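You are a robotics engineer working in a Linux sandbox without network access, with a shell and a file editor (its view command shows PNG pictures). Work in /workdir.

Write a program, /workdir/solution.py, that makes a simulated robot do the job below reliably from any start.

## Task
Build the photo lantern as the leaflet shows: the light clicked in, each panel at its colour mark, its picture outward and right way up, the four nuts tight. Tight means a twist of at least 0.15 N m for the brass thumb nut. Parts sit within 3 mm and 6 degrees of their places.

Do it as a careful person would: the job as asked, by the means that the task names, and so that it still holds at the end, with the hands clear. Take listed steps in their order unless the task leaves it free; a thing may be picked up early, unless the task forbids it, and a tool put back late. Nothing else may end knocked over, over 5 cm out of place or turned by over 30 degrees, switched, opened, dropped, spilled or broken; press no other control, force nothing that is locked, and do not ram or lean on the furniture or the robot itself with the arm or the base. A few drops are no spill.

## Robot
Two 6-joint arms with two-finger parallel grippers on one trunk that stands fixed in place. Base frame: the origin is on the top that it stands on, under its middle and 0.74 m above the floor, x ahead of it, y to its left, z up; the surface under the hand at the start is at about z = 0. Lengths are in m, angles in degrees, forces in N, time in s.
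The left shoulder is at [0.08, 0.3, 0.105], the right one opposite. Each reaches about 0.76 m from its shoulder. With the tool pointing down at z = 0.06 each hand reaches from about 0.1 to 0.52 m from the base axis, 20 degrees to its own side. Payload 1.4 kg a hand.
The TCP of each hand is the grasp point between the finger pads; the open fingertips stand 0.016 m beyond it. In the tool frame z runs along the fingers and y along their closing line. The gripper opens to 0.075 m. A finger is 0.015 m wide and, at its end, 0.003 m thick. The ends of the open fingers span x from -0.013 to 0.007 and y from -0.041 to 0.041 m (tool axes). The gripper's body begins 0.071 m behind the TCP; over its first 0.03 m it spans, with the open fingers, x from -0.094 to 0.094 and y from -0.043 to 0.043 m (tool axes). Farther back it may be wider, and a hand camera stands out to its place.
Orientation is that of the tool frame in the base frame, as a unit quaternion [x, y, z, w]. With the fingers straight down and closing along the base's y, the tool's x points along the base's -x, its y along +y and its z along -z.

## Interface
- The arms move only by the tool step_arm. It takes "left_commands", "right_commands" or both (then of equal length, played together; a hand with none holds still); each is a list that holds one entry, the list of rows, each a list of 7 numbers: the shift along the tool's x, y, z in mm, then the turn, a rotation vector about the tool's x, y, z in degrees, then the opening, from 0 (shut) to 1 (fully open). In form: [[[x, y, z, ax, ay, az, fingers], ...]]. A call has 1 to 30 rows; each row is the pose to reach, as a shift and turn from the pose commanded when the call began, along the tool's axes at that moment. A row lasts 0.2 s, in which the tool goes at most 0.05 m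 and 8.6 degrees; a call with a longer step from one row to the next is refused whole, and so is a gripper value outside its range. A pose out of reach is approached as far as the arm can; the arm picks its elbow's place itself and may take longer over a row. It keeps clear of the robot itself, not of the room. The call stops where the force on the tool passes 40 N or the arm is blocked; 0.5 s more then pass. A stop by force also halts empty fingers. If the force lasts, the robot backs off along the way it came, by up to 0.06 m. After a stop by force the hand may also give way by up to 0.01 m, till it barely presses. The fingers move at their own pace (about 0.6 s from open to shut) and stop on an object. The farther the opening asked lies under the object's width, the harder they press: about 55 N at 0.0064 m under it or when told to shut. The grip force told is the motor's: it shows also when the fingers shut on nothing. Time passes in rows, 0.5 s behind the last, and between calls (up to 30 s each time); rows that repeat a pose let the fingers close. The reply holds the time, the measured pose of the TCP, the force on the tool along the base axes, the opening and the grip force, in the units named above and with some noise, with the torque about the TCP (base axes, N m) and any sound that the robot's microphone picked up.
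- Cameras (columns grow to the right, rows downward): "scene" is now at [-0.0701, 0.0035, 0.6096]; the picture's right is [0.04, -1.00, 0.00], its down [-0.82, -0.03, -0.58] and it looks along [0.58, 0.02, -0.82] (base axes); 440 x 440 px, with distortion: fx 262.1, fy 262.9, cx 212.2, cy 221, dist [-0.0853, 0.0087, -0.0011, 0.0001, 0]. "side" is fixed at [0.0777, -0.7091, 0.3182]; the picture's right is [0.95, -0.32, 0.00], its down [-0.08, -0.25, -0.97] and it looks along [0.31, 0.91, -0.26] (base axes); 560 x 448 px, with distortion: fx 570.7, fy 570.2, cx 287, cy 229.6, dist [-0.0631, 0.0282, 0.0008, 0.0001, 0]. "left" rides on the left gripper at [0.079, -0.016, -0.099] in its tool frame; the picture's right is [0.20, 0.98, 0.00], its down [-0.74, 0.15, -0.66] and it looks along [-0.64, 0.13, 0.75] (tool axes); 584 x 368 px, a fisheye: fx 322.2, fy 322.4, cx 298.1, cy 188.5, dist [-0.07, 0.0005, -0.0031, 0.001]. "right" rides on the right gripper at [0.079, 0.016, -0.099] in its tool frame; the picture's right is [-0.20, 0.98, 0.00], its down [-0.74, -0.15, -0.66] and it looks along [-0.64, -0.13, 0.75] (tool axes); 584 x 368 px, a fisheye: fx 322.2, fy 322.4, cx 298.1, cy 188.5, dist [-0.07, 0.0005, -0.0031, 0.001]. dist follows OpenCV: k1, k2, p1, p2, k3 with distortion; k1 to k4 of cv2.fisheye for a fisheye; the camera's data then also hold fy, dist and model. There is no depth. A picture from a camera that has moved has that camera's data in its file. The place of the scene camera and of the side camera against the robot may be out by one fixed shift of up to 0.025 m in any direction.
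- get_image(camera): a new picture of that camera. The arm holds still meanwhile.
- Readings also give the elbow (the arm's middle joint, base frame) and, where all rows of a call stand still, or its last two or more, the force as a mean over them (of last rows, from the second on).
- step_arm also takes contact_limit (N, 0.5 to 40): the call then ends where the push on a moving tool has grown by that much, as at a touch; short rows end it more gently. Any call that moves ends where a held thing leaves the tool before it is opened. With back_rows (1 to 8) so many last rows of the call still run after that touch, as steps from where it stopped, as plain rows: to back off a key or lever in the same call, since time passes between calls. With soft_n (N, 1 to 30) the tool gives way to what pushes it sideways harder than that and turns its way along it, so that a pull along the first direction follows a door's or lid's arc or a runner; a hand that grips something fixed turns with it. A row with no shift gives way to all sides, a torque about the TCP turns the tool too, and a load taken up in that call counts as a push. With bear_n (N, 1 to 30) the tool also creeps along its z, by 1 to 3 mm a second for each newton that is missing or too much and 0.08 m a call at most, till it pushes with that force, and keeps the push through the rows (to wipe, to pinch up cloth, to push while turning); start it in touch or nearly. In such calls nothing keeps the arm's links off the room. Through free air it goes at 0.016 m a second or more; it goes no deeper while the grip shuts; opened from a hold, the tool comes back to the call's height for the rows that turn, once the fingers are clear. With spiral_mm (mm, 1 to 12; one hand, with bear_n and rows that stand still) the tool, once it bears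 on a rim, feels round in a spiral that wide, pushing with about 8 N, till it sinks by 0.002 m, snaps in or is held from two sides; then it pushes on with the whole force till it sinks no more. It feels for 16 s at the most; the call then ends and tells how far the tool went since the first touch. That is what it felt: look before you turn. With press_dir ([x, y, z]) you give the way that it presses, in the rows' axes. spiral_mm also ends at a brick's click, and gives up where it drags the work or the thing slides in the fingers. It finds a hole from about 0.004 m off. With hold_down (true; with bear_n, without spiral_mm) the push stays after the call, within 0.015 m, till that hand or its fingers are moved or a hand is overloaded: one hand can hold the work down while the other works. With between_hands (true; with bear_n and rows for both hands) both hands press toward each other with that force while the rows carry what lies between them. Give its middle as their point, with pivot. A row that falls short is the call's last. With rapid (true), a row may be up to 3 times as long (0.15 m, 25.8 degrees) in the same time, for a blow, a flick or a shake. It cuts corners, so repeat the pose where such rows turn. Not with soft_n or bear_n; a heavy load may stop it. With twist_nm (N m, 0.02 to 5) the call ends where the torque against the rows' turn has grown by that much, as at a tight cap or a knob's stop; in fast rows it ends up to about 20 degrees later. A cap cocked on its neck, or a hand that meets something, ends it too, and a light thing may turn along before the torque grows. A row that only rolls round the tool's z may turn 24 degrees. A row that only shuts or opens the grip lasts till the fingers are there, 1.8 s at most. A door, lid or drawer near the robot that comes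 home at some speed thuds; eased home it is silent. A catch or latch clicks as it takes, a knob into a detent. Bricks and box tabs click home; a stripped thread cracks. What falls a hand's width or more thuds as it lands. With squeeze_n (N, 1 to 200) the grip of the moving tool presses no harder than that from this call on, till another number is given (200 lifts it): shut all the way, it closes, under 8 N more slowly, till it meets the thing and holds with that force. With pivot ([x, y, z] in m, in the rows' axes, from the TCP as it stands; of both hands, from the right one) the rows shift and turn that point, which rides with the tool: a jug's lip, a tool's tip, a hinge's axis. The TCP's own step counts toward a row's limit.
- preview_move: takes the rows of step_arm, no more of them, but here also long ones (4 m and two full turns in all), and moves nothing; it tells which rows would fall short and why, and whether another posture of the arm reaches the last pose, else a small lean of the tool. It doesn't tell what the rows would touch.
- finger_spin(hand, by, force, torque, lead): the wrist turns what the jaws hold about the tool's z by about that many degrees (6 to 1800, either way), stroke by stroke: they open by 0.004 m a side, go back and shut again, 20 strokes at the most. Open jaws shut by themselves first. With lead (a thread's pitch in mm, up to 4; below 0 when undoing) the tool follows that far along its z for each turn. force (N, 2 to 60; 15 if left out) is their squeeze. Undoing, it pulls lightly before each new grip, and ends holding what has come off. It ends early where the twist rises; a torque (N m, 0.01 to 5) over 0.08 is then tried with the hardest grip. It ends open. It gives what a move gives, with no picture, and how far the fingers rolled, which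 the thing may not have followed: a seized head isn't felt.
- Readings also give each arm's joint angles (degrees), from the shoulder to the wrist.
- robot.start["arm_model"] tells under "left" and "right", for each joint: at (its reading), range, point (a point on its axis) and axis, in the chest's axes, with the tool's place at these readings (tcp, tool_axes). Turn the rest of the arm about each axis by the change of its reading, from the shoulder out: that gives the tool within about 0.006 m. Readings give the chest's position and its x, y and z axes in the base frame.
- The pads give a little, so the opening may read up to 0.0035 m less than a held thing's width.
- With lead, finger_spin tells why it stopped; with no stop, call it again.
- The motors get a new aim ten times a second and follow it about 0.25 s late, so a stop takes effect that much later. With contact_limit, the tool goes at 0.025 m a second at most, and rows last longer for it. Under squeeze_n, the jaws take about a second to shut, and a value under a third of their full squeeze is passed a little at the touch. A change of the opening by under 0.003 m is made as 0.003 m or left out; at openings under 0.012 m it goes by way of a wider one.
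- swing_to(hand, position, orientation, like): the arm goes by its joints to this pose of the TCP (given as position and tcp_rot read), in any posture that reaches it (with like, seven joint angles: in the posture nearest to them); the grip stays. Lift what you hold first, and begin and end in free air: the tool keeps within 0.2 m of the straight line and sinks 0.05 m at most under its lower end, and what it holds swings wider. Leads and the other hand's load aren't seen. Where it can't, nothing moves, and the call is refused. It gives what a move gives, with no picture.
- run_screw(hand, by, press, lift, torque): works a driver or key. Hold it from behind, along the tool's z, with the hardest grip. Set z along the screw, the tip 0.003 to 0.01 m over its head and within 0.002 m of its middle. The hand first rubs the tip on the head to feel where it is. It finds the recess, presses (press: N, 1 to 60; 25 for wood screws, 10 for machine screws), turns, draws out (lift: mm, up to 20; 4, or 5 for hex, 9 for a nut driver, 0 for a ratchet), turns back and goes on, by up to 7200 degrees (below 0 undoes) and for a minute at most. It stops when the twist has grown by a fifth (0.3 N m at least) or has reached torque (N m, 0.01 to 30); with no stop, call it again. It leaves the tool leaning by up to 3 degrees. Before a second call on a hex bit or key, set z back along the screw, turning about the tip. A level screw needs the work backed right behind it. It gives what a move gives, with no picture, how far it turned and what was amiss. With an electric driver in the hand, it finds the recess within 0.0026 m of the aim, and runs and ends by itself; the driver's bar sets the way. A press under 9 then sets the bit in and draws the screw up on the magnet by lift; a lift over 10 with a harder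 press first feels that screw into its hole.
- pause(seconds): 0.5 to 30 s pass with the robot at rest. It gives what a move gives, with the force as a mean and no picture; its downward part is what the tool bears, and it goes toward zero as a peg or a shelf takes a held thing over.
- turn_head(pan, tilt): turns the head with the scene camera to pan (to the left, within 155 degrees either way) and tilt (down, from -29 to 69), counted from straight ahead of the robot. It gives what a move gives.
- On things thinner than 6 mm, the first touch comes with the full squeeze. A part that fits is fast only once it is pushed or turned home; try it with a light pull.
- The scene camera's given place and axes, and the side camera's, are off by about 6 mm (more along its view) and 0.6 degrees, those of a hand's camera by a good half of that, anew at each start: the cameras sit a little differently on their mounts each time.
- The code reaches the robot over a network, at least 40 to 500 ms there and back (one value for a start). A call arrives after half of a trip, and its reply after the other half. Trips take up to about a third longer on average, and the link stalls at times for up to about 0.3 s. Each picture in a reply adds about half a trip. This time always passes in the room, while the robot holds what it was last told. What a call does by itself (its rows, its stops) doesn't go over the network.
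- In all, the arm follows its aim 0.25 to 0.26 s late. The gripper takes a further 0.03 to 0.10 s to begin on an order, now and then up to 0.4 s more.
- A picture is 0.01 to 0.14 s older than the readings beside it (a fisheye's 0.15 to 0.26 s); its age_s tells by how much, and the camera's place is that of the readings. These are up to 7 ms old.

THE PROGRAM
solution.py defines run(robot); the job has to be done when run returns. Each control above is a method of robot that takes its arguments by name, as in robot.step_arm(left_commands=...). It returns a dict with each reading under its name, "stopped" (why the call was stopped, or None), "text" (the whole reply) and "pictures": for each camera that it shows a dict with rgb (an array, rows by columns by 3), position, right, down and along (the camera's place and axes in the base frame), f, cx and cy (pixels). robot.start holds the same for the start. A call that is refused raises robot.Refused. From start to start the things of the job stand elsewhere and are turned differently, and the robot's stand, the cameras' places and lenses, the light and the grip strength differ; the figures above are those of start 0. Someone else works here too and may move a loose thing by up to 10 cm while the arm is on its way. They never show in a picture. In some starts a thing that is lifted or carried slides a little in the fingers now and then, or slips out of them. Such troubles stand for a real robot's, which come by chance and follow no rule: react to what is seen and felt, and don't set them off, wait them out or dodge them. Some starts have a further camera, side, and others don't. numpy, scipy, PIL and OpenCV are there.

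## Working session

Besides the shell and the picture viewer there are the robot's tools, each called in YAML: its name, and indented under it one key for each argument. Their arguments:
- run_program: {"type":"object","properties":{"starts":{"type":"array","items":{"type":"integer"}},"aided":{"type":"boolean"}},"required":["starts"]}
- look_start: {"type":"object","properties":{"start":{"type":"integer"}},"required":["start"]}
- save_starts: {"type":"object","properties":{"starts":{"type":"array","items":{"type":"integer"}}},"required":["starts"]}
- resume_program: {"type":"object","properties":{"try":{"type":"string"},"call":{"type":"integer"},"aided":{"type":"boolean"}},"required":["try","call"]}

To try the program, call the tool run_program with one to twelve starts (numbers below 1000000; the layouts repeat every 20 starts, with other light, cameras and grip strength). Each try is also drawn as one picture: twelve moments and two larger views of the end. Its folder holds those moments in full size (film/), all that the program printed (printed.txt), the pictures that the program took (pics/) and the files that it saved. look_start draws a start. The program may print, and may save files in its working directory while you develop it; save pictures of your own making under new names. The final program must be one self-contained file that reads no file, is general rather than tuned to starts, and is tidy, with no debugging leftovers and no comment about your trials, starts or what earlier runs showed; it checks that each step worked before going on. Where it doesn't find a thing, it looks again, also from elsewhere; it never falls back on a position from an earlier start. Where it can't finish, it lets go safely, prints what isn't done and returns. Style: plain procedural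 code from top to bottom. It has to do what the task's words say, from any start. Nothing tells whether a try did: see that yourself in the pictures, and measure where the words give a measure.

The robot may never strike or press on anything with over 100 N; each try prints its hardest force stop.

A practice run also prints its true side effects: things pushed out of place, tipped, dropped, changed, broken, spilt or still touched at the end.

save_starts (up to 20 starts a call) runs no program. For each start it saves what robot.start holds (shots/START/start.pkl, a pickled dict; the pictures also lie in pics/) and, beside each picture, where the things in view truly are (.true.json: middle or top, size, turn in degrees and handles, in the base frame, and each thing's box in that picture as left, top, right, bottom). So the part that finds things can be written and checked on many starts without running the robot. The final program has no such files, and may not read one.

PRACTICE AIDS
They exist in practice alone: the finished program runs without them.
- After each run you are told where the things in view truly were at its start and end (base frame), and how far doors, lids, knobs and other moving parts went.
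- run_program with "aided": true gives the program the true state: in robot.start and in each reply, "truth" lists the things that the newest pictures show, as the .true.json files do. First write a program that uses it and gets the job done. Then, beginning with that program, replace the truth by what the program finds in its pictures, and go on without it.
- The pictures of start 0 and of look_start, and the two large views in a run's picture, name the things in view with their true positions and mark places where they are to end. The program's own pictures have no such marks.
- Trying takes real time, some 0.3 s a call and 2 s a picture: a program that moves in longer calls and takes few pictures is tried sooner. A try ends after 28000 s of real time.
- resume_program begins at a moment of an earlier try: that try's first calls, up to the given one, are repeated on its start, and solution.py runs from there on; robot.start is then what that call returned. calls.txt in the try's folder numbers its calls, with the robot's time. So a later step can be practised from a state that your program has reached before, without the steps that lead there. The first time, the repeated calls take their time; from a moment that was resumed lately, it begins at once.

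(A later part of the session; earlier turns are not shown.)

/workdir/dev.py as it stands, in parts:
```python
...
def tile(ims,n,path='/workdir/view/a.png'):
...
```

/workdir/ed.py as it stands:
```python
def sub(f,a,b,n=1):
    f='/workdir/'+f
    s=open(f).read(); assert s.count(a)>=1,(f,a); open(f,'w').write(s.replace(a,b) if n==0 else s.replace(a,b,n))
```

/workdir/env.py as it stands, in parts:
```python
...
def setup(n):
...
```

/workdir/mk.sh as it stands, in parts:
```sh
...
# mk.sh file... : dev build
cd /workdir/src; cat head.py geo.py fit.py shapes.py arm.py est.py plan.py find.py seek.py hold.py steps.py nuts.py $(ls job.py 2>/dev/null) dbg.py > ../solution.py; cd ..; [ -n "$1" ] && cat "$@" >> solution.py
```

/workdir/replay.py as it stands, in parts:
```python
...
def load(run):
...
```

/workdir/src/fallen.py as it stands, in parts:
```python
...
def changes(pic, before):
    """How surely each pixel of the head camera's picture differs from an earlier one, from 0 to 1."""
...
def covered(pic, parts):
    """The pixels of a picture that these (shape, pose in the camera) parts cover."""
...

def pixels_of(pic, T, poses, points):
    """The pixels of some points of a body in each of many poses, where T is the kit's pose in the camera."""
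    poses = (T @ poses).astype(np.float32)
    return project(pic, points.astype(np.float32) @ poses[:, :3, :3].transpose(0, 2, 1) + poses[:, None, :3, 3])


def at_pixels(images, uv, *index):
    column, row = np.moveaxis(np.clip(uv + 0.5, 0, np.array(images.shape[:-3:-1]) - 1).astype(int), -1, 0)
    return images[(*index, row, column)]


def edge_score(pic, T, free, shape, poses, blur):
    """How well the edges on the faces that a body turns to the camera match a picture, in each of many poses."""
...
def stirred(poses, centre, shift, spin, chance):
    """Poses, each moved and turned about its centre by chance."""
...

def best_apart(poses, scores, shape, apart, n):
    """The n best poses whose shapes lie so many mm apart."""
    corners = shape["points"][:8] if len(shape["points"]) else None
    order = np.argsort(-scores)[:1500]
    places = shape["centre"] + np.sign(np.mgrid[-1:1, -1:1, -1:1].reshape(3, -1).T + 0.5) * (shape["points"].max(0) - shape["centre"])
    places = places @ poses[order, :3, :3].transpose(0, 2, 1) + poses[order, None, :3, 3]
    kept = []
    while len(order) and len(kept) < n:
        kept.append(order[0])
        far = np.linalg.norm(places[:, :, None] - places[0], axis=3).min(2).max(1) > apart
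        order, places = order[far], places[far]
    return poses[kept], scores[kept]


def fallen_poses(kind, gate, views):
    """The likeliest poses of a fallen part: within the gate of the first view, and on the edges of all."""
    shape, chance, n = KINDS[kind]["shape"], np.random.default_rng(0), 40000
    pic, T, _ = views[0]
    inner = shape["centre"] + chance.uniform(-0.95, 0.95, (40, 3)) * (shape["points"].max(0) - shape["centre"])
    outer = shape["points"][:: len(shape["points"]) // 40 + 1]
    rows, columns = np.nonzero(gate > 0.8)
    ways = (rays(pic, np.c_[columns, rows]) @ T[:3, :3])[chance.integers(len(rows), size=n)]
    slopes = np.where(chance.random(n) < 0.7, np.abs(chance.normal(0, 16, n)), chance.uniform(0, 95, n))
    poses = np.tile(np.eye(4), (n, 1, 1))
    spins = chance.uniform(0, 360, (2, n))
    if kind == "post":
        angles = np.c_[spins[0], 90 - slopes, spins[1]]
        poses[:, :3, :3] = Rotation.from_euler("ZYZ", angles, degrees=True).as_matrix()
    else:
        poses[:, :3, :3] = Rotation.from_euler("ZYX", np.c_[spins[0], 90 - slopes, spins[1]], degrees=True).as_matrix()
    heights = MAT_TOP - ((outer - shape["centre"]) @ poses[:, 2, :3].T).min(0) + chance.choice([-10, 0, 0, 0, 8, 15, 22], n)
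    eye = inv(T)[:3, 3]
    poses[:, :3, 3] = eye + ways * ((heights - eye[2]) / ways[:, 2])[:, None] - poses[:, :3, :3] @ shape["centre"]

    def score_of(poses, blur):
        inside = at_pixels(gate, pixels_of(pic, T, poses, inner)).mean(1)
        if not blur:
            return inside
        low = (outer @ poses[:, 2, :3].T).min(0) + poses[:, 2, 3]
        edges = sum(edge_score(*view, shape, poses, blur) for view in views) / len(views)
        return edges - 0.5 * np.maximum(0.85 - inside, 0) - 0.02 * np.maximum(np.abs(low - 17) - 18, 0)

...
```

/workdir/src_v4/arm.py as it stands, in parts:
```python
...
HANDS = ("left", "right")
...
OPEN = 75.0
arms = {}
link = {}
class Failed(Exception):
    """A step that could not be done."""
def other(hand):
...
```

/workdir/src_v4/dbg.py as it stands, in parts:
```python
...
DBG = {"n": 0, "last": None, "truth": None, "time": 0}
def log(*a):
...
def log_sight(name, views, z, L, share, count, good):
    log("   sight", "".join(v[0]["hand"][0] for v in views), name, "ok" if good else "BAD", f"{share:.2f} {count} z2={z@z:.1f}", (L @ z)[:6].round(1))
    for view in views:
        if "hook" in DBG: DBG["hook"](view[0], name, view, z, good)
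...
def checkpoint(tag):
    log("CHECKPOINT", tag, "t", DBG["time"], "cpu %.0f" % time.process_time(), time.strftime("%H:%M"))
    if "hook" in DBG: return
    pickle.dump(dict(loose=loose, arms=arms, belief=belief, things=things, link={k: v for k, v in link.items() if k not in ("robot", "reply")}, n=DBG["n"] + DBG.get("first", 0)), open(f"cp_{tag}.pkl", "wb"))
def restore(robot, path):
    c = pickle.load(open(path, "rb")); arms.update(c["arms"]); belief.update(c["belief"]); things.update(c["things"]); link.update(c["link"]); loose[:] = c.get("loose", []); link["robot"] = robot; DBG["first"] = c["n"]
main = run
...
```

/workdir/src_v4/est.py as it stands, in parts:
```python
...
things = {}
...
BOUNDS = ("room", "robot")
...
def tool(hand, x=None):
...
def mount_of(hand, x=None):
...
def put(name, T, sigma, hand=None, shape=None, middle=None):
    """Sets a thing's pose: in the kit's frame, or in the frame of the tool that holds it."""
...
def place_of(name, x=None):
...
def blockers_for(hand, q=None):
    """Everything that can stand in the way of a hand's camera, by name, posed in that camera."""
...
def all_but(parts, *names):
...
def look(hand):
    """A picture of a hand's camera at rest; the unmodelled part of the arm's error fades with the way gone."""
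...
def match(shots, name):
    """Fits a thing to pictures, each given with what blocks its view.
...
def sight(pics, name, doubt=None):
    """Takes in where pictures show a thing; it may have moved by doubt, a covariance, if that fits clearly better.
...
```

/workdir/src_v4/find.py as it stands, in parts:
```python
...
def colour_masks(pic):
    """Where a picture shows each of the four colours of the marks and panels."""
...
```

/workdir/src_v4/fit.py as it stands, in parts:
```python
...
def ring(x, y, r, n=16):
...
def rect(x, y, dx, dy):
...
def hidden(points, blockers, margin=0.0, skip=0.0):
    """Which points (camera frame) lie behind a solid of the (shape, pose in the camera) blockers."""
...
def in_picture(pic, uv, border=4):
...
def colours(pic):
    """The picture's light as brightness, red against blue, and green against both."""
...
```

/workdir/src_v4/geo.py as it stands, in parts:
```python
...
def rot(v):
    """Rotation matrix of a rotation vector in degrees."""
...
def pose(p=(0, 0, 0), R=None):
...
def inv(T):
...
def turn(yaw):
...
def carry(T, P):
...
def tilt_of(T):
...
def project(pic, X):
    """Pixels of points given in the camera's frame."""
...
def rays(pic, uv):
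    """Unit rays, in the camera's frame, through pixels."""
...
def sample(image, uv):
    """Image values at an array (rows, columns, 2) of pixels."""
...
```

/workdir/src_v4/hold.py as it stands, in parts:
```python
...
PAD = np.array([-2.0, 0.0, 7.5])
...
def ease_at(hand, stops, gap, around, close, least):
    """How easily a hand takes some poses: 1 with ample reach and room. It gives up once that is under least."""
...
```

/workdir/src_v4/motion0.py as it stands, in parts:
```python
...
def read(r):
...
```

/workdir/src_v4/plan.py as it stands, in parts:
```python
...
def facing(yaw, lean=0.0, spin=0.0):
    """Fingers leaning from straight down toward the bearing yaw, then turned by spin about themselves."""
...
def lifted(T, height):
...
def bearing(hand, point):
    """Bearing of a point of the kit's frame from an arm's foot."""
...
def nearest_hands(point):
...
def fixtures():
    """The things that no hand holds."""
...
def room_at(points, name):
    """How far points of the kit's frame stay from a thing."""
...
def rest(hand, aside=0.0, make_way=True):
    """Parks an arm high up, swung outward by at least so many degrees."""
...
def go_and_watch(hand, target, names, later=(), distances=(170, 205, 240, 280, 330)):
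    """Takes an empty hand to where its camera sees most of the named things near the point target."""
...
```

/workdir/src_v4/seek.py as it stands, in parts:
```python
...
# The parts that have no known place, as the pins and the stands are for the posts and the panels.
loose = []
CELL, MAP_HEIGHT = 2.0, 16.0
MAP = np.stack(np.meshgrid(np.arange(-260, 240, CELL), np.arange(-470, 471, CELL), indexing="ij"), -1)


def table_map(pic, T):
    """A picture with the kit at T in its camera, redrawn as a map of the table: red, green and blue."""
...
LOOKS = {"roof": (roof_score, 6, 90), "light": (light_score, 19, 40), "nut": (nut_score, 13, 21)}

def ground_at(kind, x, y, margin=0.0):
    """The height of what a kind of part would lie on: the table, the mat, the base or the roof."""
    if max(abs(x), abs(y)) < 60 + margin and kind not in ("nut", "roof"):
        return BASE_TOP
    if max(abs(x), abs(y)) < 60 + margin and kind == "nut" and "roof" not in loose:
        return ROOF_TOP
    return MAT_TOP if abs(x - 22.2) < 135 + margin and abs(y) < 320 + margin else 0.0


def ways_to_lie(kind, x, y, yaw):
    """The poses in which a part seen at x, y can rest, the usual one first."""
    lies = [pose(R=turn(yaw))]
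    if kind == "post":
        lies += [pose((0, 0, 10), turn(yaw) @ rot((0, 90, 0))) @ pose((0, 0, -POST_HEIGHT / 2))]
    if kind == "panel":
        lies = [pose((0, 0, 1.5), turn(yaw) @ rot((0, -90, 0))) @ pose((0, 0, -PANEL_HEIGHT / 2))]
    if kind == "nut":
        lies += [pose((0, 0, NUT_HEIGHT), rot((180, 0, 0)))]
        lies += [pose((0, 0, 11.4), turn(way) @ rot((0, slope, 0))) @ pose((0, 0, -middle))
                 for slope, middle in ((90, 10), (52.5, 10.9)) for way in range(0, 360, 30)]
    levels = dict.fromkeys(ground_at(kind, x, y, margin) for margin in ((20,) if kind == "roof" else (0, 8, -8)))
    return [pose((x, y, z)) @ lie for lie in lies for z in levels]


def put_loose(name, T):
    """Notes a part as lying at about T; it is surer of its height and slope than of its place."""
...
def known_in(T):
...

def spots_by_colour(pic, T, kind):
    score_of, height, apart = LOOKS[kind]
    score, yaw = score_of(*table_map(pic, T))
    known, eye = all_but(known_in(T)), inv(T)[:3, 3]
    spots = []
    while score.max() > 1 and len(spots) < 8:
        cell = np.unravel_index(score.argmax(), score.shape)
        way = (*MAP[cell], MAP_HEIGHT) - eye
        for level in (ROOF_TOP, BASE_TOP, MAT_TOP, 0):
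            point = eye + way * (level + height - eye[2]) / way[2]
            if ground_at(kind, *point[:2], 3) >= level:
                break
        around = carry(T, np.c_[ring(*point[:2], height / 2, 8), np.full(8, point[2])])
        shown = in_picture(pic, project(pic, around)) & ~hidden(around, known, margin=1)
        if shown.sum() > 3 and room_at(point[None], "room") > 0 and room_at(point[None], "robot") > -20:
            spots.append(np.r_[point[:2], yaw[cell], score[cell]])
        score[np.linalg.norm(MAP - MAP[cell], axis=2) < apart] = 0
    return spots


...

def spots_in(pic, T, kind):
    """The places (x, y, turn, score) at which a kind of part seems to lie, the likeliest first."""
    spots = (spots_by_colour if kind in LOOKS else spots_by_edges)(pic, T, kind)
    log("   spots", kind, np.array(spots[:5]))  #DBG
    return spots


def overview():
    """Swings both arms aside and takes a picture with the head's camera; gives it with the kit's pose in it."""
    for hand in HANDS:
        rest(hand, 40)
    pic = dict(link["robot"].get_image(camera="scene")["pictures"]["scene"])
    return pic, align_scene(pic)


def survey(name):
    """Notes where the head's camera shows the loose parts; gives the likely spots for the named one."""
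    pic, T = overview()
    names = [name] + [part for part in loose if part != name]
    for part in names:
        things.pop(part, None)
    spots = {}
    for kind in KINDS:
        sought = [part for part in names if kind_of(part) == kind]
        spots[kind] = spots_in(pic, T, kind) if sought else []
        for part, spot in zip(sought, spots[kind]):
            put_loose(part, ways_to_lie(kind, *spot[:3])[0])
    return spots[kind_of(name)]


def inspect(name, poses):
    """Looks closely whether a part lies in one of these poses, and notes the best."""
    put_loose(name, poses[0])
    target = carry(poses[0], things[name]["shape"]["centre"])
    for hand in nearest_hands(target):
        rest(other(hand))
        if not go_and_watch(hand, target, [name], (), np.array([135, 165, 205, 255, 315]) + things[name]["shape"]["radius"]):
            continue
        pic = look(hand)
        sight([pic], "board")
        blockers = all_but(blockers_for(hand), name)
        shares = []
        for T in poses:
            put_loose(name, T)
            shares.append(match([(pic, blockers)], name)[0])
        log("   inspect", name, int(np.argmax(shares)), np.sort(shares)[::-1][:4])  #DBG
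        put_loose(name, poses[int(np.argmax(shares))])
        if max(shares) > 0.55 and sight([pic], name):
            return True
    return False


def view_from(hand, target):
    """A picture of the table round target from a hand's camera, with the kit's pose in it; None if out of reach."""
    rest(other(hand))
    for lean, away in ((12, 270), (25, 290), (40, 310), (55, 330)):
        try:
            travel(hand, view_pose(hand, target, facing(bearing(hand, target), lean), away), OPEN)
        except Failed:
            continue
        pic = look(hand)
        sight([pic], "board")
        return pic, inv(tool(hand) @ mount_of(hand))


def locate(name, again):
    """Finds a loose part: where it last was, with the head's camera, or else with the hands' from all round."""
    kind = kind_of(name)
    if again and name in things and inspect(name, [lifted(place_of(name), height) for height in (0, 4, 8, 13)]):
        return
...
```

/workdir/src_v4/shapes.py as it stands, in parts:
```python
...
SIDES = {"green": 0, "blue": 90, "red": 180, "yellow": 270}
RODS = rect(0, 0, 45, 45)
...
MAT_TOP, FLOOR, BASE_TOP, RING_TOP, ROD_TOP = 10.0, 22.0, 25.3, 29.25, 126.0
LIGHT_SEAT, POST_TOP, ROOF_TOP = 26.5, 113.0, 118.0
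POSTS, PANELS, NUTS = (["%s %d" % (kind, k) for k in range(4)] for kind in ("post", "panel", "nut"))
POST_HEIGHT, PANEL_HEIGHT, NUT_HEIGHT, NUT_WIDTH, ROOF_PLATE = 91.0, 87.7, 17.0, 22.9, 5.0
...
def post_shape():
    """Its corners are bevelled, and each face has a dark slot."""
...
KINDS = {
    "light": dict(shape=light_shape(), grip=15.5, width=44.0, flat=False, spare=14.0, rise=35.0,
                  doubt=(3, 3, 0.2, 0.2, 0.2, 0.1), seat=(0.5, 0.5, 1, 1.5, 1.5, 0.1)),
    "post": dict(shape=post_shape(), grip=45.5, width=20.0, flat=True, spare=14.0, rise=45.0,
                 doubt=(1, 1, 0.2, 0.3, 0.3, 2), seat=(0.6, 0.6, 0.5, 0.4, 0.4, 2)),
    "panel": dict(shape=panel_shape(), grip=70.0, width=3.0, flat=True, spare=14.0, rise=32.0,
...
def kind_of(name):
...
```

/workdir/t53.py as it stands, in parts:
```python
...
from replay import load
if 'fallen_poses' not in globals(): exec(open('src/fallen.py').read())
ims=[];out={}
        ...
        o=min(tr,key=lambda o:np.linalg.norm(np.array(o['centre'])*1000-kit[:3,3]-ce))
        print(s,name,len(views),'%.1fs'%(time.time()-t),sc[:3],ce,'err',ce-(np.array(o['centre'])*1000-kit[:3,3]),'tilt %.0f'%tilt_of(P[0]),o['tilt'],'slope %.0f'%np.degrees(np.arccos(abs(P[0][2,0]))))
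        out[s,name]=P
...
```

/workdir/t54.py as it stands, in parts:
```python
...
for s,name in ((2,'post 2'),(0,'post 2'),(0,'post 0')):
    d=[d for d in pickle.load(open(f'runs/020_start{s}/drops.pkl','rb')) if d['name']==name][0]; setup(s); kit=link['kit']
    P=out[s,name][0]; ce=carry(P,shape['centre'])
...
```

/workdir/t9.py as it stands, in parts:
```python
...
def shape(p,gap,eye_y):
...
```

```bash
cd /workdir && python3 - <<'E'
from ed import sub
sub('src/fallen.py',"""        low = (outer @ poses[:, 2, :3].T).min(0) + poses[:, 2, 3]
""","""        x, y, z = (outer @ poses[:, :3, :3].transpose(0, 2, 1) + poses[:, None, :3, 3]).T
        gap = (z - np.where(np.maximum(abs(x), abs(y)) < 58, BASE_TOP, MAT_TOP * ((abs(x - 22.2) < 131) & (abs(y) < 316)))).min(0)
""")
sub('src/fallen.py',"- 0.02 * np.maximum(np.abs(low - 17) - 18, 0)","- np.maximum(0.02 * (-gap - 1.5), np.maximum(0.002 * gap, 0))")
E
OMP_NUM_THREADS=1 python3 t53.py post | grep -v "^ " | awk '{print $1,$2,$3,$0}' | sed -E 's/^([0-9] post [0-9]).*err/\1/' | tr '\n' ';';echo; OMP_NUM_THREADS=1 python3 t53.py panel
```

```text
0 post 1 [0.01 0.22 0.17] tilt 91 91 slope 10;0 post 2 [ 0.59 -0.59  1.65] tilt 87 86 slope 8;0 post 0 [-7.23  2.93 -0.94] tilt 103 102 slope 33;0 post 3 [ 1.03 -0.72 -0.97] tilt 83 97 slope 8;1 post 1 1 post 1 no change;1 post 2 [-1.71  1.11  1.26] tilt 90 90 slope 3;1 post 0 [ 0.62 -0.08 -0.32] tilt 71 110 slope 88;1 post 3 [ 2.39 -0.35 -1.51] tilt 77 104 slope 77;2 post 1 [-1.21 -0.22  0.31] tilt 0 0 slope 90;2 post 2 [ 1.76 -0.73 -0.43] tilt 90 90 slope 8;2 post 0 [ 1.37 -0.12 -1.11] tilt 89 90 slope 4;2 post 3 [ 1.95 -2.6  -1.1 ] tilt 89 90 slope 77;4 post 1 [ 2.42 -0.82 -2.36] tilt 90 90 slope 86;4 post 2 [19.37 -3.3  -7.27] tilt 83 90 slope 12;4 post 0 [ 0.74 -0.06  0.13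] tilt 84 96 slope 6;4 post 3 [-0.62 -0.71 -0.24] tilt 90 90 slope 69;
    [0.84 0.84 0.84 0.7  0.84 0.84 0.84 0.81 0.84 0.84 0.84 0.84]
0 panel 0 3 3.4s [0.3  0.28 0.26] [-27.98 -65.69  43.17] err [0.02 0.31 0.17] tilt 90 90 slope 58
    [0.83 0.83 0.83 0.83 0.83 0.83 0.83 0.74 0.82 0.84 0.84 0.75]
0 panel 2 3 3.2s [0.29 0.28 0.28] [ -31.91 -134.32   12.43] err [1.09 0.68 0.43] tilt 89 90 slope 3
    [0.83 0.86 0.87 0.83 0.86 0.86 0.88 0.83 0.83 0.83 0.88 0.85]
0 panel 1 3 3.4s [0.42 0.4  0.4 ] [  83.82 -113.41   22.7 ] err [ 1.82  1.59 -0.3 ] tilt 92 90 slope 19
    [0.77 0.78 0.77 0.77 0.77 0.78 0.77 0.78 0.8  0.8  0.77 0.77]
0 panel 3 3 3.3s [0.42 0.41 0.41] [  41.02 -205.46   25.22] err [2.02 1.54 0.22] tilt 93 89 slope 3
    [0.88 0.91 0.87 0.87 0.86 0.9  0.91 0.91 0.9  0.88 0.87 0.88]
1 panel 0 3 3.3s [0.37 0.36 0.34] [  5.31 120.11  30.07] err [0.31 0.11 0.07] tilt 100 101 slope 20
    [0.8  0.79 0.8  0.78 0.78 0.79 0.77 0.78 0.78 0.8  0.79 0.8 ]
1 panel 2 3 3.2s [0.3  0.29 0.29] [126.33  45.21  10.74] err [ 2.33 -0.79 -1.26] tilt 90 90 slope 2
    [0.72 0.73 0.73 0.77 0.71 0.76 0.71 0.73 0.71 0.72 0.68 0.73]
1 panel 1 3 3.3s [0.36 0.33 0.31] [  4.19 -72.5   33.67] err [0.19 0.5  1.67] tilt 119 60 slope 30
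    [0.71 0.71 0.71 0.7  0.71 0.67 0.67 0.71 0.67 0.67 0.71 0.67]
1 panel 3 3 3.0s [0.45 0.43 0.42] [  43.23 -222.93   24.91] err [0.23 1.07 0.91] tilt 93 89 slope 19
    [0.92 0.92 0.92 0.92 0.92 0.92 0.92 0.92 0.92 0.92 0.92 0.92]
2 panel 1 3 3.4s [0.39 0.37 0.35] [-10.22 -27.92  48.02] err [0.78 0.08 0.02] tilt 104 76 slope 30
    [0.29 0.32 0.28 0.32 0.24 0.29 0.33 0.3  0.31 0.31 0.31 0.29]
2 panel 3 3 3.4s [0.1  0.1  0.09] [  27.46 -187.58   57.04] err [-18.54  38.42   8.04] tilt 40 29 slope 61
    [0.62 0.44 0.59 0.46 0.64 0.45 0.47 0.41 0.41 0.64 0.43 0.4 ]
4 panel 0 3 3.2s [0.2  0.18 0.18] [ 115.57 -138.13   76.31] err [26.57  6.87  8.31] tilt 41 0 slope 50
    [0.75 0.76 0.76 0.73 0.75 0.73 0.69 0.75 0.68 0.73 0.76 0.75]
4 panel 2 3 3.2s [0.21 0.2  0.2 ] [ -68.67 -124.12   22.83] err [ 0.33 -0.12  1.83] tilt 74 76 slope 16
    [0.86 0.86 0.86 0.85 0.85 0.87 0.86 0.87 0.87 0.85 0.87 0.87]
4 panel 1 3 3.3s [0.39 0.38 0.37] [-31.   -95.57  25.81] err [1.   0.43 0.81] tilt 94 84 slope 5
    [0.79 0.87 0.82 0.77 0.79 0.88 0.82 0.76 0.76 0.83 0.79 0.84]
4 panel 3 3 3.2s [0.32 0.31 0.31] [ -22.58 -129.18   31.08] err [ 1.42  0.82 -0.92] tilt 113 67 slope 25
```

View /workdir/view/a.png

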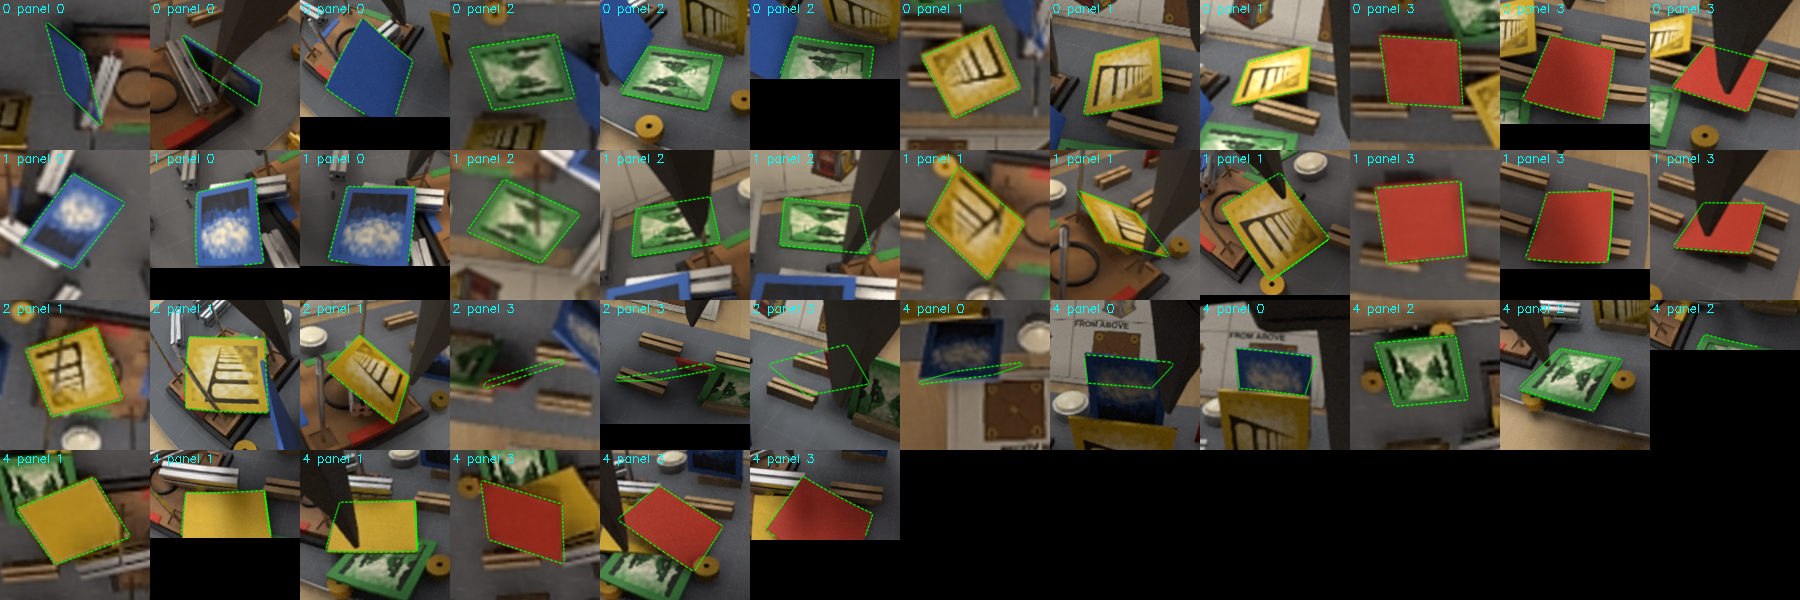

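```bash
cd /workdir && cat > t55.py <<'E'
import pickle,sys,time
from env import *
out=pickle.load(open('/tmp/fallen_panel.pkl','rb')); shape=KINDS['panel']['shape']; M=pose(shape['centre'])
print(arms and 0, setup(0) and arms['left']['limits'].T)
for (s,name),P in out.items():
    if (s,name) in ((2,'panel 3'),(4,'panel 0')): continue
    d=[d for d in pickle.load(open(f'runs/020_start{s}/drops.pkl','rb')) if d['name']==name][0]; setup(s)
    for n,X in d['things'].items():
        if kind_of(n) in ('panel','roof','nut'): put(n,X,np.zeros(6),shape=KINDS[kind_of(n)]['shape'])
    for n,rod in zip(POSTS,RODS):put(n,pose((*rod,FLOOR)),np.zeros(6),shape=post_shape())
    X=P[0]; around=fixtures(); res={}; t=time.time()
    for k in range(4):
        half=(43.85,38.4)[k%2]
        for along in (0,24,-24):
          for lean in (0,25,-25,50,-50):
            for yaw in (90,-90):
              for beta in (0,15,-15,30,-30,45,-45):
                G=M@pose(R=rot((90*k,0,0)))@pose((0,along,half-9),facing(yaw,lean))@pose(R=rot((beta,0,0)))@pose(-PAD)
                T=X@G
                if T[2,2]>-0.35 or T[2,2]>(X@G@pose(R=rot((-beta,0,0))))[2,2]+1e-6 or along*lean*yaw>0: continue
                for hand in HANDS:
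                    if res.get(abs(beta),(0,))[0]>=1: continue
                    sc=ease_at(hand,[T,T@pose((0,0,-30))],18,around,('board','room'),res.get(abs(beta),(0.2,))[0])
                    if sc>res.get(abs(beta),(0.2,))[0]: res[abs(beta)]=(round(sc,2),hand[0],round(np.degrees(np.arcsin(-T[2,2]))))
    print(s,name,'slope %.0f'%np.degrees(np.arccos(abs(X[2,0]))),carry(X,shape['centre']).round(),{k:(float(v[0]),*v[1:]) for k,v in sorted(res.items())},'%.0fs'%(time.time()-t))
E
OMP_NUM_THREADS=1 python3 t55.py
```

```text
{'left': {'at': array([ 0.28, 23.87, 75.58, 79.75, 89.42,  0.36]), 'home': array([[ -1.  ,  -0.  ,   0.01, 397.7 ],
       [ -0.  ,   1.  ,  -0.01, 296.5 ],
       [ -0.01,  -0.01,  -1.  , 124.7 ],
       [  0.  ,   0.  ,   0.  ,   1.  ]]), 'limits': array([[-148.,  173.],
       [ -88.,  118.],
       [   2.,  175.],
       [ -88.,   88.],
       [   2.,  178.],
       [-118.,  118.]]), 'points': array([[ 60. , 300.1,  64.3],
       [ 80. , 300. , 105.2],
       [186.8, 299.5, 346.7],
       [438.4, 298.2, 365.6],
       [478.9, 298.1, 292.2],
       [439.9, 297.9, 256.3]]), 'axes': array([[ 0.  ,  0.  , -1.  ],
       [ 0.  ,  1.  ,  0.  ],
       [ 0.  ,  1.  ,  0.  ],
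       [ 0.  ,  1.  ,  0.  ],
       [ 1.  , -0.  ,  0.01],
       [-0.01,  0.01,  1.  ]]), 'mount': array([[  0.2 ,  -0.74,  -0.64,  78.55],
       [  0.98,   0.15,   0.13, -16.91],
       [ -0.  ,  -0.66,   0.75, -99.33],
       [  0.  ,   0.  ,   0.  ,   1.  ]]), 'seen_from': array([[ -1.  ,  -0.  ,   0.01, 397.7 ],
       [ -0.  ,   1.  ,  -0.01, 296.5 ],
       [ -0.01,  -0.01,  -1.  , 124.7 ],
       [  0.  ,   0.  ,   0.  ,   1.  ]]), 'q': array([ -0.  , -17.29,  90.44,  77.98,  90.  ,   0.  ]), 'aim': array([ 0.28, 23.87, 75.58, 79.75, 89.42,  0.36]), 'goal': array([ -0.  , -17.29,  90.44,  77.98,  90.  ,   0.  ]), 'slack': array([ -0.  , -17.29,  90.44,  77.98,  90.  ,   0.  ]), 'sag': array([0., 0., 0., 0., 0., 0.]), 'jaws': 75.0, 'gap': 75.1}, 'right': {'at': array([ 0.36, 25.87, 73.7 , 81.81, 89.58,  0.35]), 'home': array([[  -1.  ,    0.  ,   -0.02,  397.  ],
       [  -0.  ,    1.  ,    0.01, -296.3 ],
       [   0.02,    0.01,   -1.  ,  121.8 ],
       [   0.  ,    0.  ,    0.  ,    1.  ]]), 'limits': array([[-148.,  173.],
       [ -88.,  118.],
       [   2.,  175.],
       [ -88.,   88.],
       [   2.,  178.],
       [-118.,  118.]]), 'points': array([[  60. , -299.9,   64. ],
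       [  80. , -299.7,  104.9],
       [ 195.2, -299. ,  342.5],
       [ 446.7, -297.4,  360.9],
       [ 484.4, -297.2,  286. ],
       [ 444.1, -297.2,  251.7]]), 'axes': array([[ 0.  ,  0.  ,  1.  ],
       [-0.01,  1.  ,  0.  ],
       [-0.01,  1.  ,  0.  ],
       [-0.01,  1.  ,  0.  ],
       [-1.  , -0.01,  0.02],
       [-0.02,  0.01, -1.  ]]), 'mount': array([[ -0.2 ,  -0.74,  -0.64,  79.42],
       [  0.98,  -0.15,  -0.13,  17.32],
       [ -0.  ,  -0.66,   0.75, -99.9 ],
       [  0.  ,   0.  ,   0.  ,   1.  ]]), 'seen_from': array([[  -1.  ,    0.  ,   -0.02,  397.  ],
       [  -0.  ,    1.  ,    0.01, -296.3 ],
       [   0.02,    0.01,   -1.  ,  121.8 ],
       [   0.  ,    0.  ,    0.  ,    1.  ]]), 'q': array([ -0.  , -17.26,  90.37,  78.03,  90.  ,  -0.  ]), 'aim': array([ 0.36, 25.87, 73.7 , 81.81, 89.58,  0.35]), 'goal': array([ -0.  , -17.26,  90.37,  78.03,  90.  ,  -0.  ]), 'slack': array([ -0.  , -17.26,  90.37,  78.03,  90.  ,  -0.  ]), 'sag': array([0., 0., 0., 0., 0., 0.]), 'jaws': 75.0, 'gap': 75.1}} [[-148.  -88.    2.  -88.    2. -118.]
 [ 173.  118.  175.   88.  178.  118.]]
0 panel 0 slope 58 [-28. -66.  43.] {15: (0.75, 'r', 29), 30: (0.78, 'r', 35), 45: (0.92, 'r', 39)} 1s
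0 panel 2 slope 3 [ -32. -134.   12.] {30: (0.24, 'r', 31), 45: (0.31, 'r', 47)} 2s
0 panel 1 slope 19 [  84. -113.   23.] {15: (0.68, 'r', 24), 30: (0.8, 'r', 38), 45: (0.98, 'r', 52)} 2s
0 panel 3 slope 3 [  41. -205.   25.] {30: (0.96, 'r', 33), 45: (1.0, 'r', 48)} 1s
1 panel 0 slope 20 [  5. 120.  30.] {45: (0.81, 'r', 53)} 2s
1 panel 2 slope 2 [126.  45.  11.] {45: (0.28, 'l', 46)} 2s
1 panel 1 slope 30 [  4. -73.  34.] {45: (0.5, 'r', 27)} 2s
1 panel 3 slope 19 [  43. -223.   25.] {15: (0.93, 'r', 33), 30: (1.0, 'r', 48), 45: (1.0, 'r', 63)} 1s
2 panel 1 slope 30 [-10. -28.  48.] {30: (0.72, 'l', 41), 45: (0.53, 'l', 40)} 2s
4 panel 2 slope 16 [ -69. -124.   23.] {30: (1.0, 'r', 40), 45: (1.0, 'r', 59)} 1s
4 panel 1 slope 5 [-31. -96.  26.] {30: (0.49, 'l', 35), 45: (0.94, 'r', 43)} 2s
4 panel 3 slope 25 [ -23. -129.   31.] {15: (0.67, 'r', 21), 30: (1.0, 'l', 45), 45: (1.0, 'l', 58)} 1s
```

```bash
cd /workdir && python3 - <<'E'
from ed import sub
import re
# ---- seek.py
s=open('src/seek.py').read()
def cut(s,a,b,new):
    i=s.index(a); j=s.index(b,i) if b else len(s); return s[:i]+new+s[j:]
s=cut(s,'def ground_at','def ways_to_lie','''def ground_at(kind, x, y, margin=0.0):
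    """The height of what a kind of part would lie on: the table, the mat, the base or the roof."""
    middle = {"roof": MAT_TOP, "nut": MAT_TOP if "roof" in loose else ROOF_TOP}.get(kind, BASE_TOP)
    on_mat = (abs(x - 22.2) < 135 + margin) & (abs(y) < 320 + margin)
    return np.where(np.maximum(abs(x), abs(y)) < 60 + margin, middle, MAT_TOP * on_mat)[()]


''')
s=s.replace('''    if kind == "panel":
        lies = [pose((0, 0, 1.5), turn(yaw) @ rot((0, -90, 0))) @ pose((0, 0, -PANEL_HEIGHT / 2))]
''','')
s=cut(s,'def spots_by_colour','def overview','''def spots_in(pic, T, kind):
    """The places (x, y, turn, score) at which a kind of part seems to lie, the likeliest first."""
    score_of, height, apart = LOOKS[kind]
    score, yaw = score_of(*table_map(pic, T))
    known, eye = known_in(T), inv(T)[:3, 3]
    twins = [part for name, part in known.items() if kind_of(name) == kind]
    spots = []
    while score.max() > 1 and len(spots) < 8:
        cell = np.unravel_index(score.argmax(), score.shape)
        way = (*MAP[cell], MAP_HEIGHT) - eye
        for level in (ROOF_TOP, BASE_TOP, MAT_TOP, 0):
            point = eye + way * (level + height - eye[2]) / way[2]
            if ground_at(kind, *point[:2], 3) >= level:
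                break
        around = carry(T, np.c_[ring(*point[:2], height / 2, 8), np.full(8, point[2])])
        shown = in_picture(pic, project(pic, around))
        shown &= ~hidden(around, all_but(known), margin=1) & ~hidden(around * 2, twins, margin=3)
        if shown.sum() > 3 and room_at(point[None], "room") > 0 and room_at(point[None], "robot") > -20:
            spots.append(np.r_[point[:2], yaw[cell], score[cell]])
        score[np.linalg.norm(MAP - MAP[cell], axis=2) < apart] = 0
    log("   spots", kind, np.array(spots[:5])[:, [0, 1, 3]].round(1).tolist() if spots else "")  #DBG
    return spots


''')
s=cut(s,'def survey','def view_from','''def survey(name):
    """Notes where the head's camera shows the loose parts.

    Gives the picture, the kit's pose in it, and the likely spots for the named part."""
    pic, T = overview()
    names = [part for part in dict.fromkeys([name, *loose]) if kind_of(part) in LOOKS]
    for part in names:
        things.pop(part, None)
    spots = {}
    for kind in LOOKS:
        sought = [part for part in names if kind_of(part) == kind]
        spots[kind] = spots_in(pic, T, kind) if sought else []
        for part, spot in zip(sought, spots[kind]):
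            put_loose(part, ways_to_lie(kind, *spot[:3])[0])
    return pic, T, spots.get(kind_of(name))


def inspect(name, poses, least=0.55):
    """Looks closely whether a part lies in one of these poses, and notes the best; no other part may be taken for it."""
    put_loose(name, poses[0])
    shape = things[name]["shape"]
    target = carry(poses[0], shape["centre"])
    for hand in nearest_hands(target):
        rest(other(hand))
        if not go_and_watch(hand, target, [name], (), np.array([135, 165, 205, 255, 315]) + shape["radius"]):
            continue
        pic = look(hand)
        sight([pic], "board")
        blockers = all_but(blockers_for(hand), name)
        shares = []
        DBG["mute"] = True  #DBG
        for T in poses:
            put_loose(name, T)
            shares.append(match([(pic, blockers)], name)[0])
        DBG["mute"] = False  #DBG
        log("   inspect", name, int(np.argmax(shares)), np.sort(shares)[::-1][:4])  #DBG
        put_loose(name, poses[int(np.argmax(shares))])
        if max(shares) > least and sight([pic], name):
            middle = carry(place_of(name), [shape["centre"]])
            return all(room_at(middle, part) > 0 for part in things if part not in (name, *loose, *BOUNDS))
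        put_loose(name, poses[0])
    return False


''')
s=cut(s,'def locate',None,'''def find_loose(name):
    """Finds the light, the roof or a nut with the head's camera, or else with the hands' from all round."""
    kind, looked_at = kind_of(name), []
    for target in (None, None, None, (-60, -170), (-60, 170), (70, -130), (70, 130), (-30, -330), (-30, 330),
                   (-140, 0), (0, 0), None):
        if target is None:
            spots = survey(name)[2]
        else:
            things.pop(name, None)
            view = view_from(nearest_hands(target)[0], np.array([*target, MAT_TOP]))
            spots = spots_in(*view, kind) if view else []
        spots = [spot for spot in spots if all(np.hypot(*(spot - each)[:2]) > 10 for each in looked_at)]
        for spot in spots[:2 if target else 1]:
            looked_at.append(spot)
            for part in loose:
                if kind_of(part) == kind and part in things and np.hypot(*(place_of(part)[:2, 3] - spot[:2])) < 12:
                    del things[part]
            if inspect(name, ways_to_lie(kind, *spot[:3])):
                return True
    return False


def face_in(pic, T, blockers):
    """The pixels of a grid on the picture of a panel at T in the camera, and which of them are in view."""
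    points = carry(T, [(1.5, y, z) for z in np.arange(6, 83, 2) for y in np.arange(-32, 33, 2)])
    uv = project(pic, points)
    return uv[None], in_picture(pic, uv) & ~hidden(points, blockers, margin=2, skip=3) & (inv(T)[0, 3] > 0.3 * np.linalg.norm(T[:3, 3]))


def pattern_of(pic, uv):
    """The detail of a panel's picture, without the shading across it."""
    light = np.log(sample(colours(pic), uv)[0, :, 0] + 0.01).reshape(39, 33)
    return (cv2.GaussianBlur(light, (0, 0), 0.8) - cv2.GaussianBlur(light, (0, 0), 5)).ravel()


def read_panels():
    """Looks at the panels in their stands, tells them apart by colour, and keeps how each picture looks upright."""
    counts = np.zeros((len(PANELS), len(SIDES)))
    for n, target in enumerate([(60, -152, 60), (60, -260, 60), None, (60, -206, 90)]):
        view = overview() if target is None else view_from("right", np.array(target))
        if view:
            pic, T = view
            masks = colour_masks(pic)
            for k, name in enumerate(PANELS):
                if target and sight([pic], name):
                    T = inv(tool("right") @ mount_of("right"))
                parts = blockers_for("right") if target else known_in(T)
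                uv, shown = face_in(pic, parts[name][1], all_but(parts, name))
                counts[k] += [sample(masks[colour], uv)[0, shown].sum() for colour in SIDES]
                faces.setdefault(name, []).append((pattern_of(pic, uv), shown))
        shares = counts / (counts.sum(1, keepdims=True) + 50)
        log("panel colours", shares.ravel(), [f[-1][1].mean().round(2) for f in faces.values()])  #DBG
        colours_found = linear_sum_assignment(-shares)[1]
        if n and np.sort(shares[range(len(PANELS)), colours_found])[1] > 0.55:
            return {list(SIDES)[k]: name for k, name in zip(colours_found, PANELS)}
    raise Failed("the panels' colours couldn't be told apart")


''')
s=s.replace('''loose = []
''','''loose = []
# For each panel, the looks of its picture as it stood in its stand.
faces = {}
''')
open('src/seek.py','w').write(s)

s=open('src/fallen.py').read()
s=cut(s,'def best_apart',None,'''def best_apart(poses, scores, shape, apart, n):
    """The n best poses of a box, of which no two have all their corners within so many mm."""
    order = np.argsort(-scores)[:1500]
    corners = np.array([(*corner, z) for corner in rect(0, 0, 1, 1) for z in (0, 1)]) * shape["points"].max(0)
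    corners = carried(poses[order], corners)
    kept = []
    while len(order) and len(kept) < n:
        kept.append(order[0])
        far = np.linalg.norm(corners[:, :, None] - corners[0], axis=3).min(2).max(1) > apart
        order, corners = order[far], corners[far]
    return poses[kept]


def fallen_poses(kind, gate, ways, views):
    """The likeliest poses of a part that lies on some rays of the first view and within its gate, by all views' edges."""
    shape, chance, n = KINDS[kind]["shape"], np.random.default_rng(0), 40000
    pic, T, _ = views[0]
    centre, eye = shape["centre"], inv(T)[:3, 3]
    inner = centre + chance.uniform(-0.95, 0.95, (40, 3)) * (shape["points"].max(0) - centre)
    outer = shape["points"][:: len(shape["points"]) // 40 + 1]

    def misfit(poses):
        x, y, z = carried(poses, outer).T
        gap = (z - ground_at(kind, x, y, -3)).min(0)
        outside = 0.85 - at_pixels(gate, pixels_of(pic, T, poses, inner)).mean(1)
        return 0.5 * np.maximum(outside, 0) + 0.02 * np.maximum(-gap - 1.5, 0) + 0.002 * np.maximum(gap, 0)

    slopes = np.where(chance.random(n) < 0.7, np.abs(chance.normal(0, 16, n)), chance.uniform(0, 95, n))
    angles = np.c_[chance.uniform(0, 360, n), 90 - slopes, chance.uniform(0, 360, n)]
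    poses = np.tile(np.eye(4), (n, 1, 1))
    poses[:, :3, :3] = Rotation.from_euler("ZYZ" if kind == "post" else "ZYX", angles, degrees=True).as_matrix()
    heights = chance.choice([0, 10, 10, 10, 18, 25, 32], n) - carried(poses, outer - centre)[..., 2].min(1)
    ways = ways[chance.integers(len(ways), size=n)]
    poses[:, :3, 3] = eye + ways * ((heights - eye[2]) / ways[:, 2])[:, None] - poses[:, :3, :3] @ centre
    best = poses = poses[np.argsort(misfit(poses))[:8000]]
    for blur, shift, spin, keep in ((3, 5, 7, 120), (3, 4, 7, 80), (2, 3, 5, 60), (1.5, 2, 4, 40), (1, 1.5, 3, 30), (1, 3, 0, 12)):
        scores = sum(edge_score(*view, shape, poses, blur) for view in views) / len(views) - misfit(poses)
        best = best_apart(poses, scores, shape, 2 + shift, keep)
        poses = np.vstack([best, stirred(np.repeat(best, 5000 // keep, 0), centre, shift, spin, chance)])
    log("   fallen", len(views), scores.max().round(2), carry(best[0], centre), tilt_of(best[0]).round())  #DBG
    return best


def find_fallen(name):
    """Finds a post or a panel by what has changed since its step began, as the head's camera shows it."""
    kind = kind_of(name)
    shape = KINDS[kind]["shape"]
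    things.pop(name, None)
    pic, T, _ = survey(name)
    before, start = link["before"]

    def view_of(pic, T):
        parts = blockers_for(pic["hand"]) if "hand" in pic else known_in(T)
        return pic, T, 1 - covered(pic, all_but(parts, "board", "base"))

    scene, old_place = view_of(pic, T), covered(pic, [(shape, T @ start)])
    changed = np.minimum(changes(pic, before), 1 - old_place)
    gate = np.maximum(changed, 0.65 * np.maximum(old_place, 1 - scene[2]))
    rows, columns = np.nonzero(gate > 0.6)
    ways, eye = rays(pic, np.c_[columns, rows]) @ T[:3, :3], inv(T)[:3, 3]
    spots = eye + ways * (30 - eye[2]) / ways[:, 2:]
    unexplained = (changed[rows, columns] > 0.8) & (np.abs(spots[:, 0] + 30) < 230) & (np.abs(spots[:, 1]) < 420)
    for _ in range(4):
        if unexplained.sum() > 15:
            target = carry(fallen_poses(kind, gate, ways[unexplained], [scene])[0], shape["centre"])
        else:
            target = carry(start, shape["centre"])
        off = np.linalg.norm(spots - target, axis=1)
        things.pop(name, None)
        views = [scene]
        for hand, aside in [(hand, aside) for aside in (0, 45, -45) for hand in nearest_hands(target)]:
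            view = view_from(hand, target, aside) if len(views) < 4 else None
            views += [view_of(*view)] if view else []
        if inspect(name, [*fallen_poses(kind, gate, ways[off < off.min() + 65], views), start], 0.6):
            return True
        if unexplained.sum() <= 15:
            break
        unexplained &= off > off.min() + 50
    return False


def locate(name, again):
    """Finds a part that isn't where it belongs: where it last was, or else anywhere."""
    if again and name in things and inspect(name, [lifted(place_of(name), height) for height in (0, 4, 8, 13)], 0.7):
        return
    if not (find_loose if kind_of(name) in LOOKS else find_fallen)(name):
        things.pop(name, None)
        raise Failed("the %s wasn't found" % name)
    things[name]["fallen"] = kind_of(name) not in LOOKS


''')
s=cut(s,'def pixels_of','def at_pixels','''def carried(poses, points):
    """The places of some points of a body in each of many poses."""
    poses = poses.astype(np.float32)
    return points.astype(np.float32) @ poses[:, :3, :3].transpose(0, 2, 1) + poses[:, None, :3, 3]


def pixels_of(pic, T, poses, points):
    return project(pic, carried(T @ poses, points))


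''')
open('src/fallen.py','w').write(s)
sub('src/seek.py','''def view_from(hand, target):''','''def view_from(hand, target, aside=0.0):''')
sub('src/seek.py','''facing(bearing(hand, target), lean), away), OPEN)''','''facing(bearing(hand, target) + aside, lean), away), OPEN)''')
sub('src/dbg.py','''    log("   sight", ""''','''    if not DBG.get("mute"): log("   sight", ""''')
sub('src/dbg.py','dict(loose=loose,','dict(faces=faces, loose=loose,')
sub('src/dbg.py','loose[:] = c.get("loose", []);','loose[:] = c.get("loose", []); faces.update(c.get("faces", {}));')
sub('mk.sh','seek.py hold.py','seek.py fallen.py hold.py')
E
cat fk.sh; cat fake.py 2>/dev/null | head -80
```

```text
#!/bin/bash
# fk.sh layouts...: dry runs, two at a time
export OMP_NUM_THREADS=1
printf '%s\n' "$@" | xargs -P2 -I{} sh -c "(timeout 400 python3 /workdir/fake.py {} 1 | head -2 | tr '\n' ' '; grep -E 'FAILED|grip|sweep|stand' /tmp/f{}/log.txt | sed -E 's/^\[[0-9]+\] //; s/(\.[0-9]{2})[0-9]+/\1/g; s/fingers.*//; s/grip //; s/(sweep \w+) \[ *(\S+) +(\S+) *\] \[ *(\S+).*/\1 \3 \2..\4/; s/ +/ /g' | tr '\n' '|'; echo) > /tmp/o{}.txt 2>&1"
for n in "$@"; do echo "== $n $(cat /tmp/o$n.txt)"; done
"""dry run of solution.py on an arm with plain deadband and static pictures (checks reach and syntax)"""
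import sys,pickle,numpy as np,os,json
g={};exec(compile(open('/workdir/solution.py').read(),'solution.py','exec'),g)
st=pickle.load(open(f'/workdir/shots/{sys.argv[1]}/start.pkl','rb'))
os.makedirs('/tmp/f'+sys.argv[1]+'',exist_ok=True);os.chdir('/tmp/f'+sys.argv[1]+'');open('log.txt','w')
class R:
    start=st;Refused=ValueError
    def __init__(s): s.T={h:g['read_pose'](st,h) for h in g['HANDS']};s.op={h:.075 for h in s.T};s.t=0;s.w={};s.q={};s.a={};s.n=0
    def Q(s,h):
        if h not in s.q:s.q[h]=g['arms'][h]['at'].copy();s.a[h]=s.q[h].copy()
        return s.q[h]
    def rep(s):
        r=dict(stopped=None,text='heard: snap' if g['DBG'].get('pressed') else '',time=s.t);s.n+=1
        for h in s.T:
            q=s.Q(h);T=g['chain'](h,q)[0]
            r.update({h+'_position':T[:3,3]/1000,h+'_tcp_rot':g['Rotation'].from_matrix(T[:3,:3]).as_quat(),h+'_joint angles':np.insert(q,2,0),h+'_opening':s.op[h],h+'_contact_force':[0,0,0],h+'_gripper_force':0,h+'_ft_torque':[0,0,.5*(s.n%9==0)]})
        return r
    def pause(s,**k):return s.rep()
    def step_arm(s,**k):
        s.fast=getattr(s,'fast',0)+bool(k.get('rapid'))
        for h in s.T:
            if h+'_commands' in k:
                s.last=h
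                s.Q(h);rows=np.array(k[h+'_commands'][0]);s.t+=len(rows)*.2+.5
                for row in rows:
                    s.a[h]=g['solve'](h,lambda q:g['chain'](h,q)[0],s.T[h]@g['nudge'](row),s.a[h])[0]
                    s.q[h]=np.clip(s.q[h],s.a[h]-g['FRICTION'],s.a[h]+g['FRICTION'])
                    s.op[h]=row[6]*.075 if row[6]>0 else g['DBG'].get('width',0)/1000
                s.T[h]=s.T[h]@g['nudge'](rows[-1]);assert len(rows)<=30 and np.linalg.norm(np.diff(np.vstack([np.zeros(7),rows]),axis=0)[:,3:6],axis=1).max()<(25 if k.get('rapid') else 8.6)
        return s.rep()
    def get_image(s,camera):
        s.n+=1;p=dict(st['pictures'][camera])
        if camera=='scene':return dict(pictures={camera:p})
        C=g['chain'](camera,s.Q(camera))[0]@g['arms'][camera]['mount']
        p.update(position=C[:3,3]/1000,right=C[:3,0],down=C[:3,1],along=C[:3,2]);return dict(pictures={camera:p})
st['truth']=json.load(open(f'/workdir/shots/{sys.argv[1]}/pics/000_scene.true.json'))['things']
b=[o for o in st['truth'] if o['name']=='lantern base'][0]['centre']
g['spot_base']=lambda p:True;g['sight']=lambda *a,**k:1.0;g['match']=lambda *a:(1.0,None);g['kit_in_scene']=lambda p:g['pose']((b[0]*1000,b[1]*1000,0));g['DBG']['fake']=True
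pick=g['pick']
def p2(hand,name,G):g['DBG']['width']=g['KINDS'][name.split()[0]]['width'];return pick(hand,name,G)
pr=g['press']
def press(*a):g['DBG']['pressed']=1;return pr(*a)
g['press']=press
g['pick']=p2
sv=g['spots_in']
def spots(pic,T,f,*a):
    r=sv(pic,T,f,*a)
    if f!='nut':return r
    tr=[g['carry'](g['from_robot'](),np.array(o['centre'])*1000) for o in st['truth'] if 'nut' in o['name']]
    r=[x for x in r if min(np.hypot(*(x[:2]-t[:2])) for t in tr)<15];n=sum(k.startswith('nut') and g['place_of'](k)[2,3]>90 for k in g['things']);r.sort(key=lambda x:x[1]);return r[n:]
g['spots_in']=spots
r=R();g['run'](r);print('time',round(r.t),'calls',r.n);print(''.join(l for l in open('log.txt') if not any(w in l for w in('survey','  [',' [ ','stroke','scene','TEXT','home','lower','arrived','sank','held at','route','fingers','calibrated')) or 'grip' in l)[-int(sys.argv[2]) if len(sys.argv)>2 else -1200:])
```

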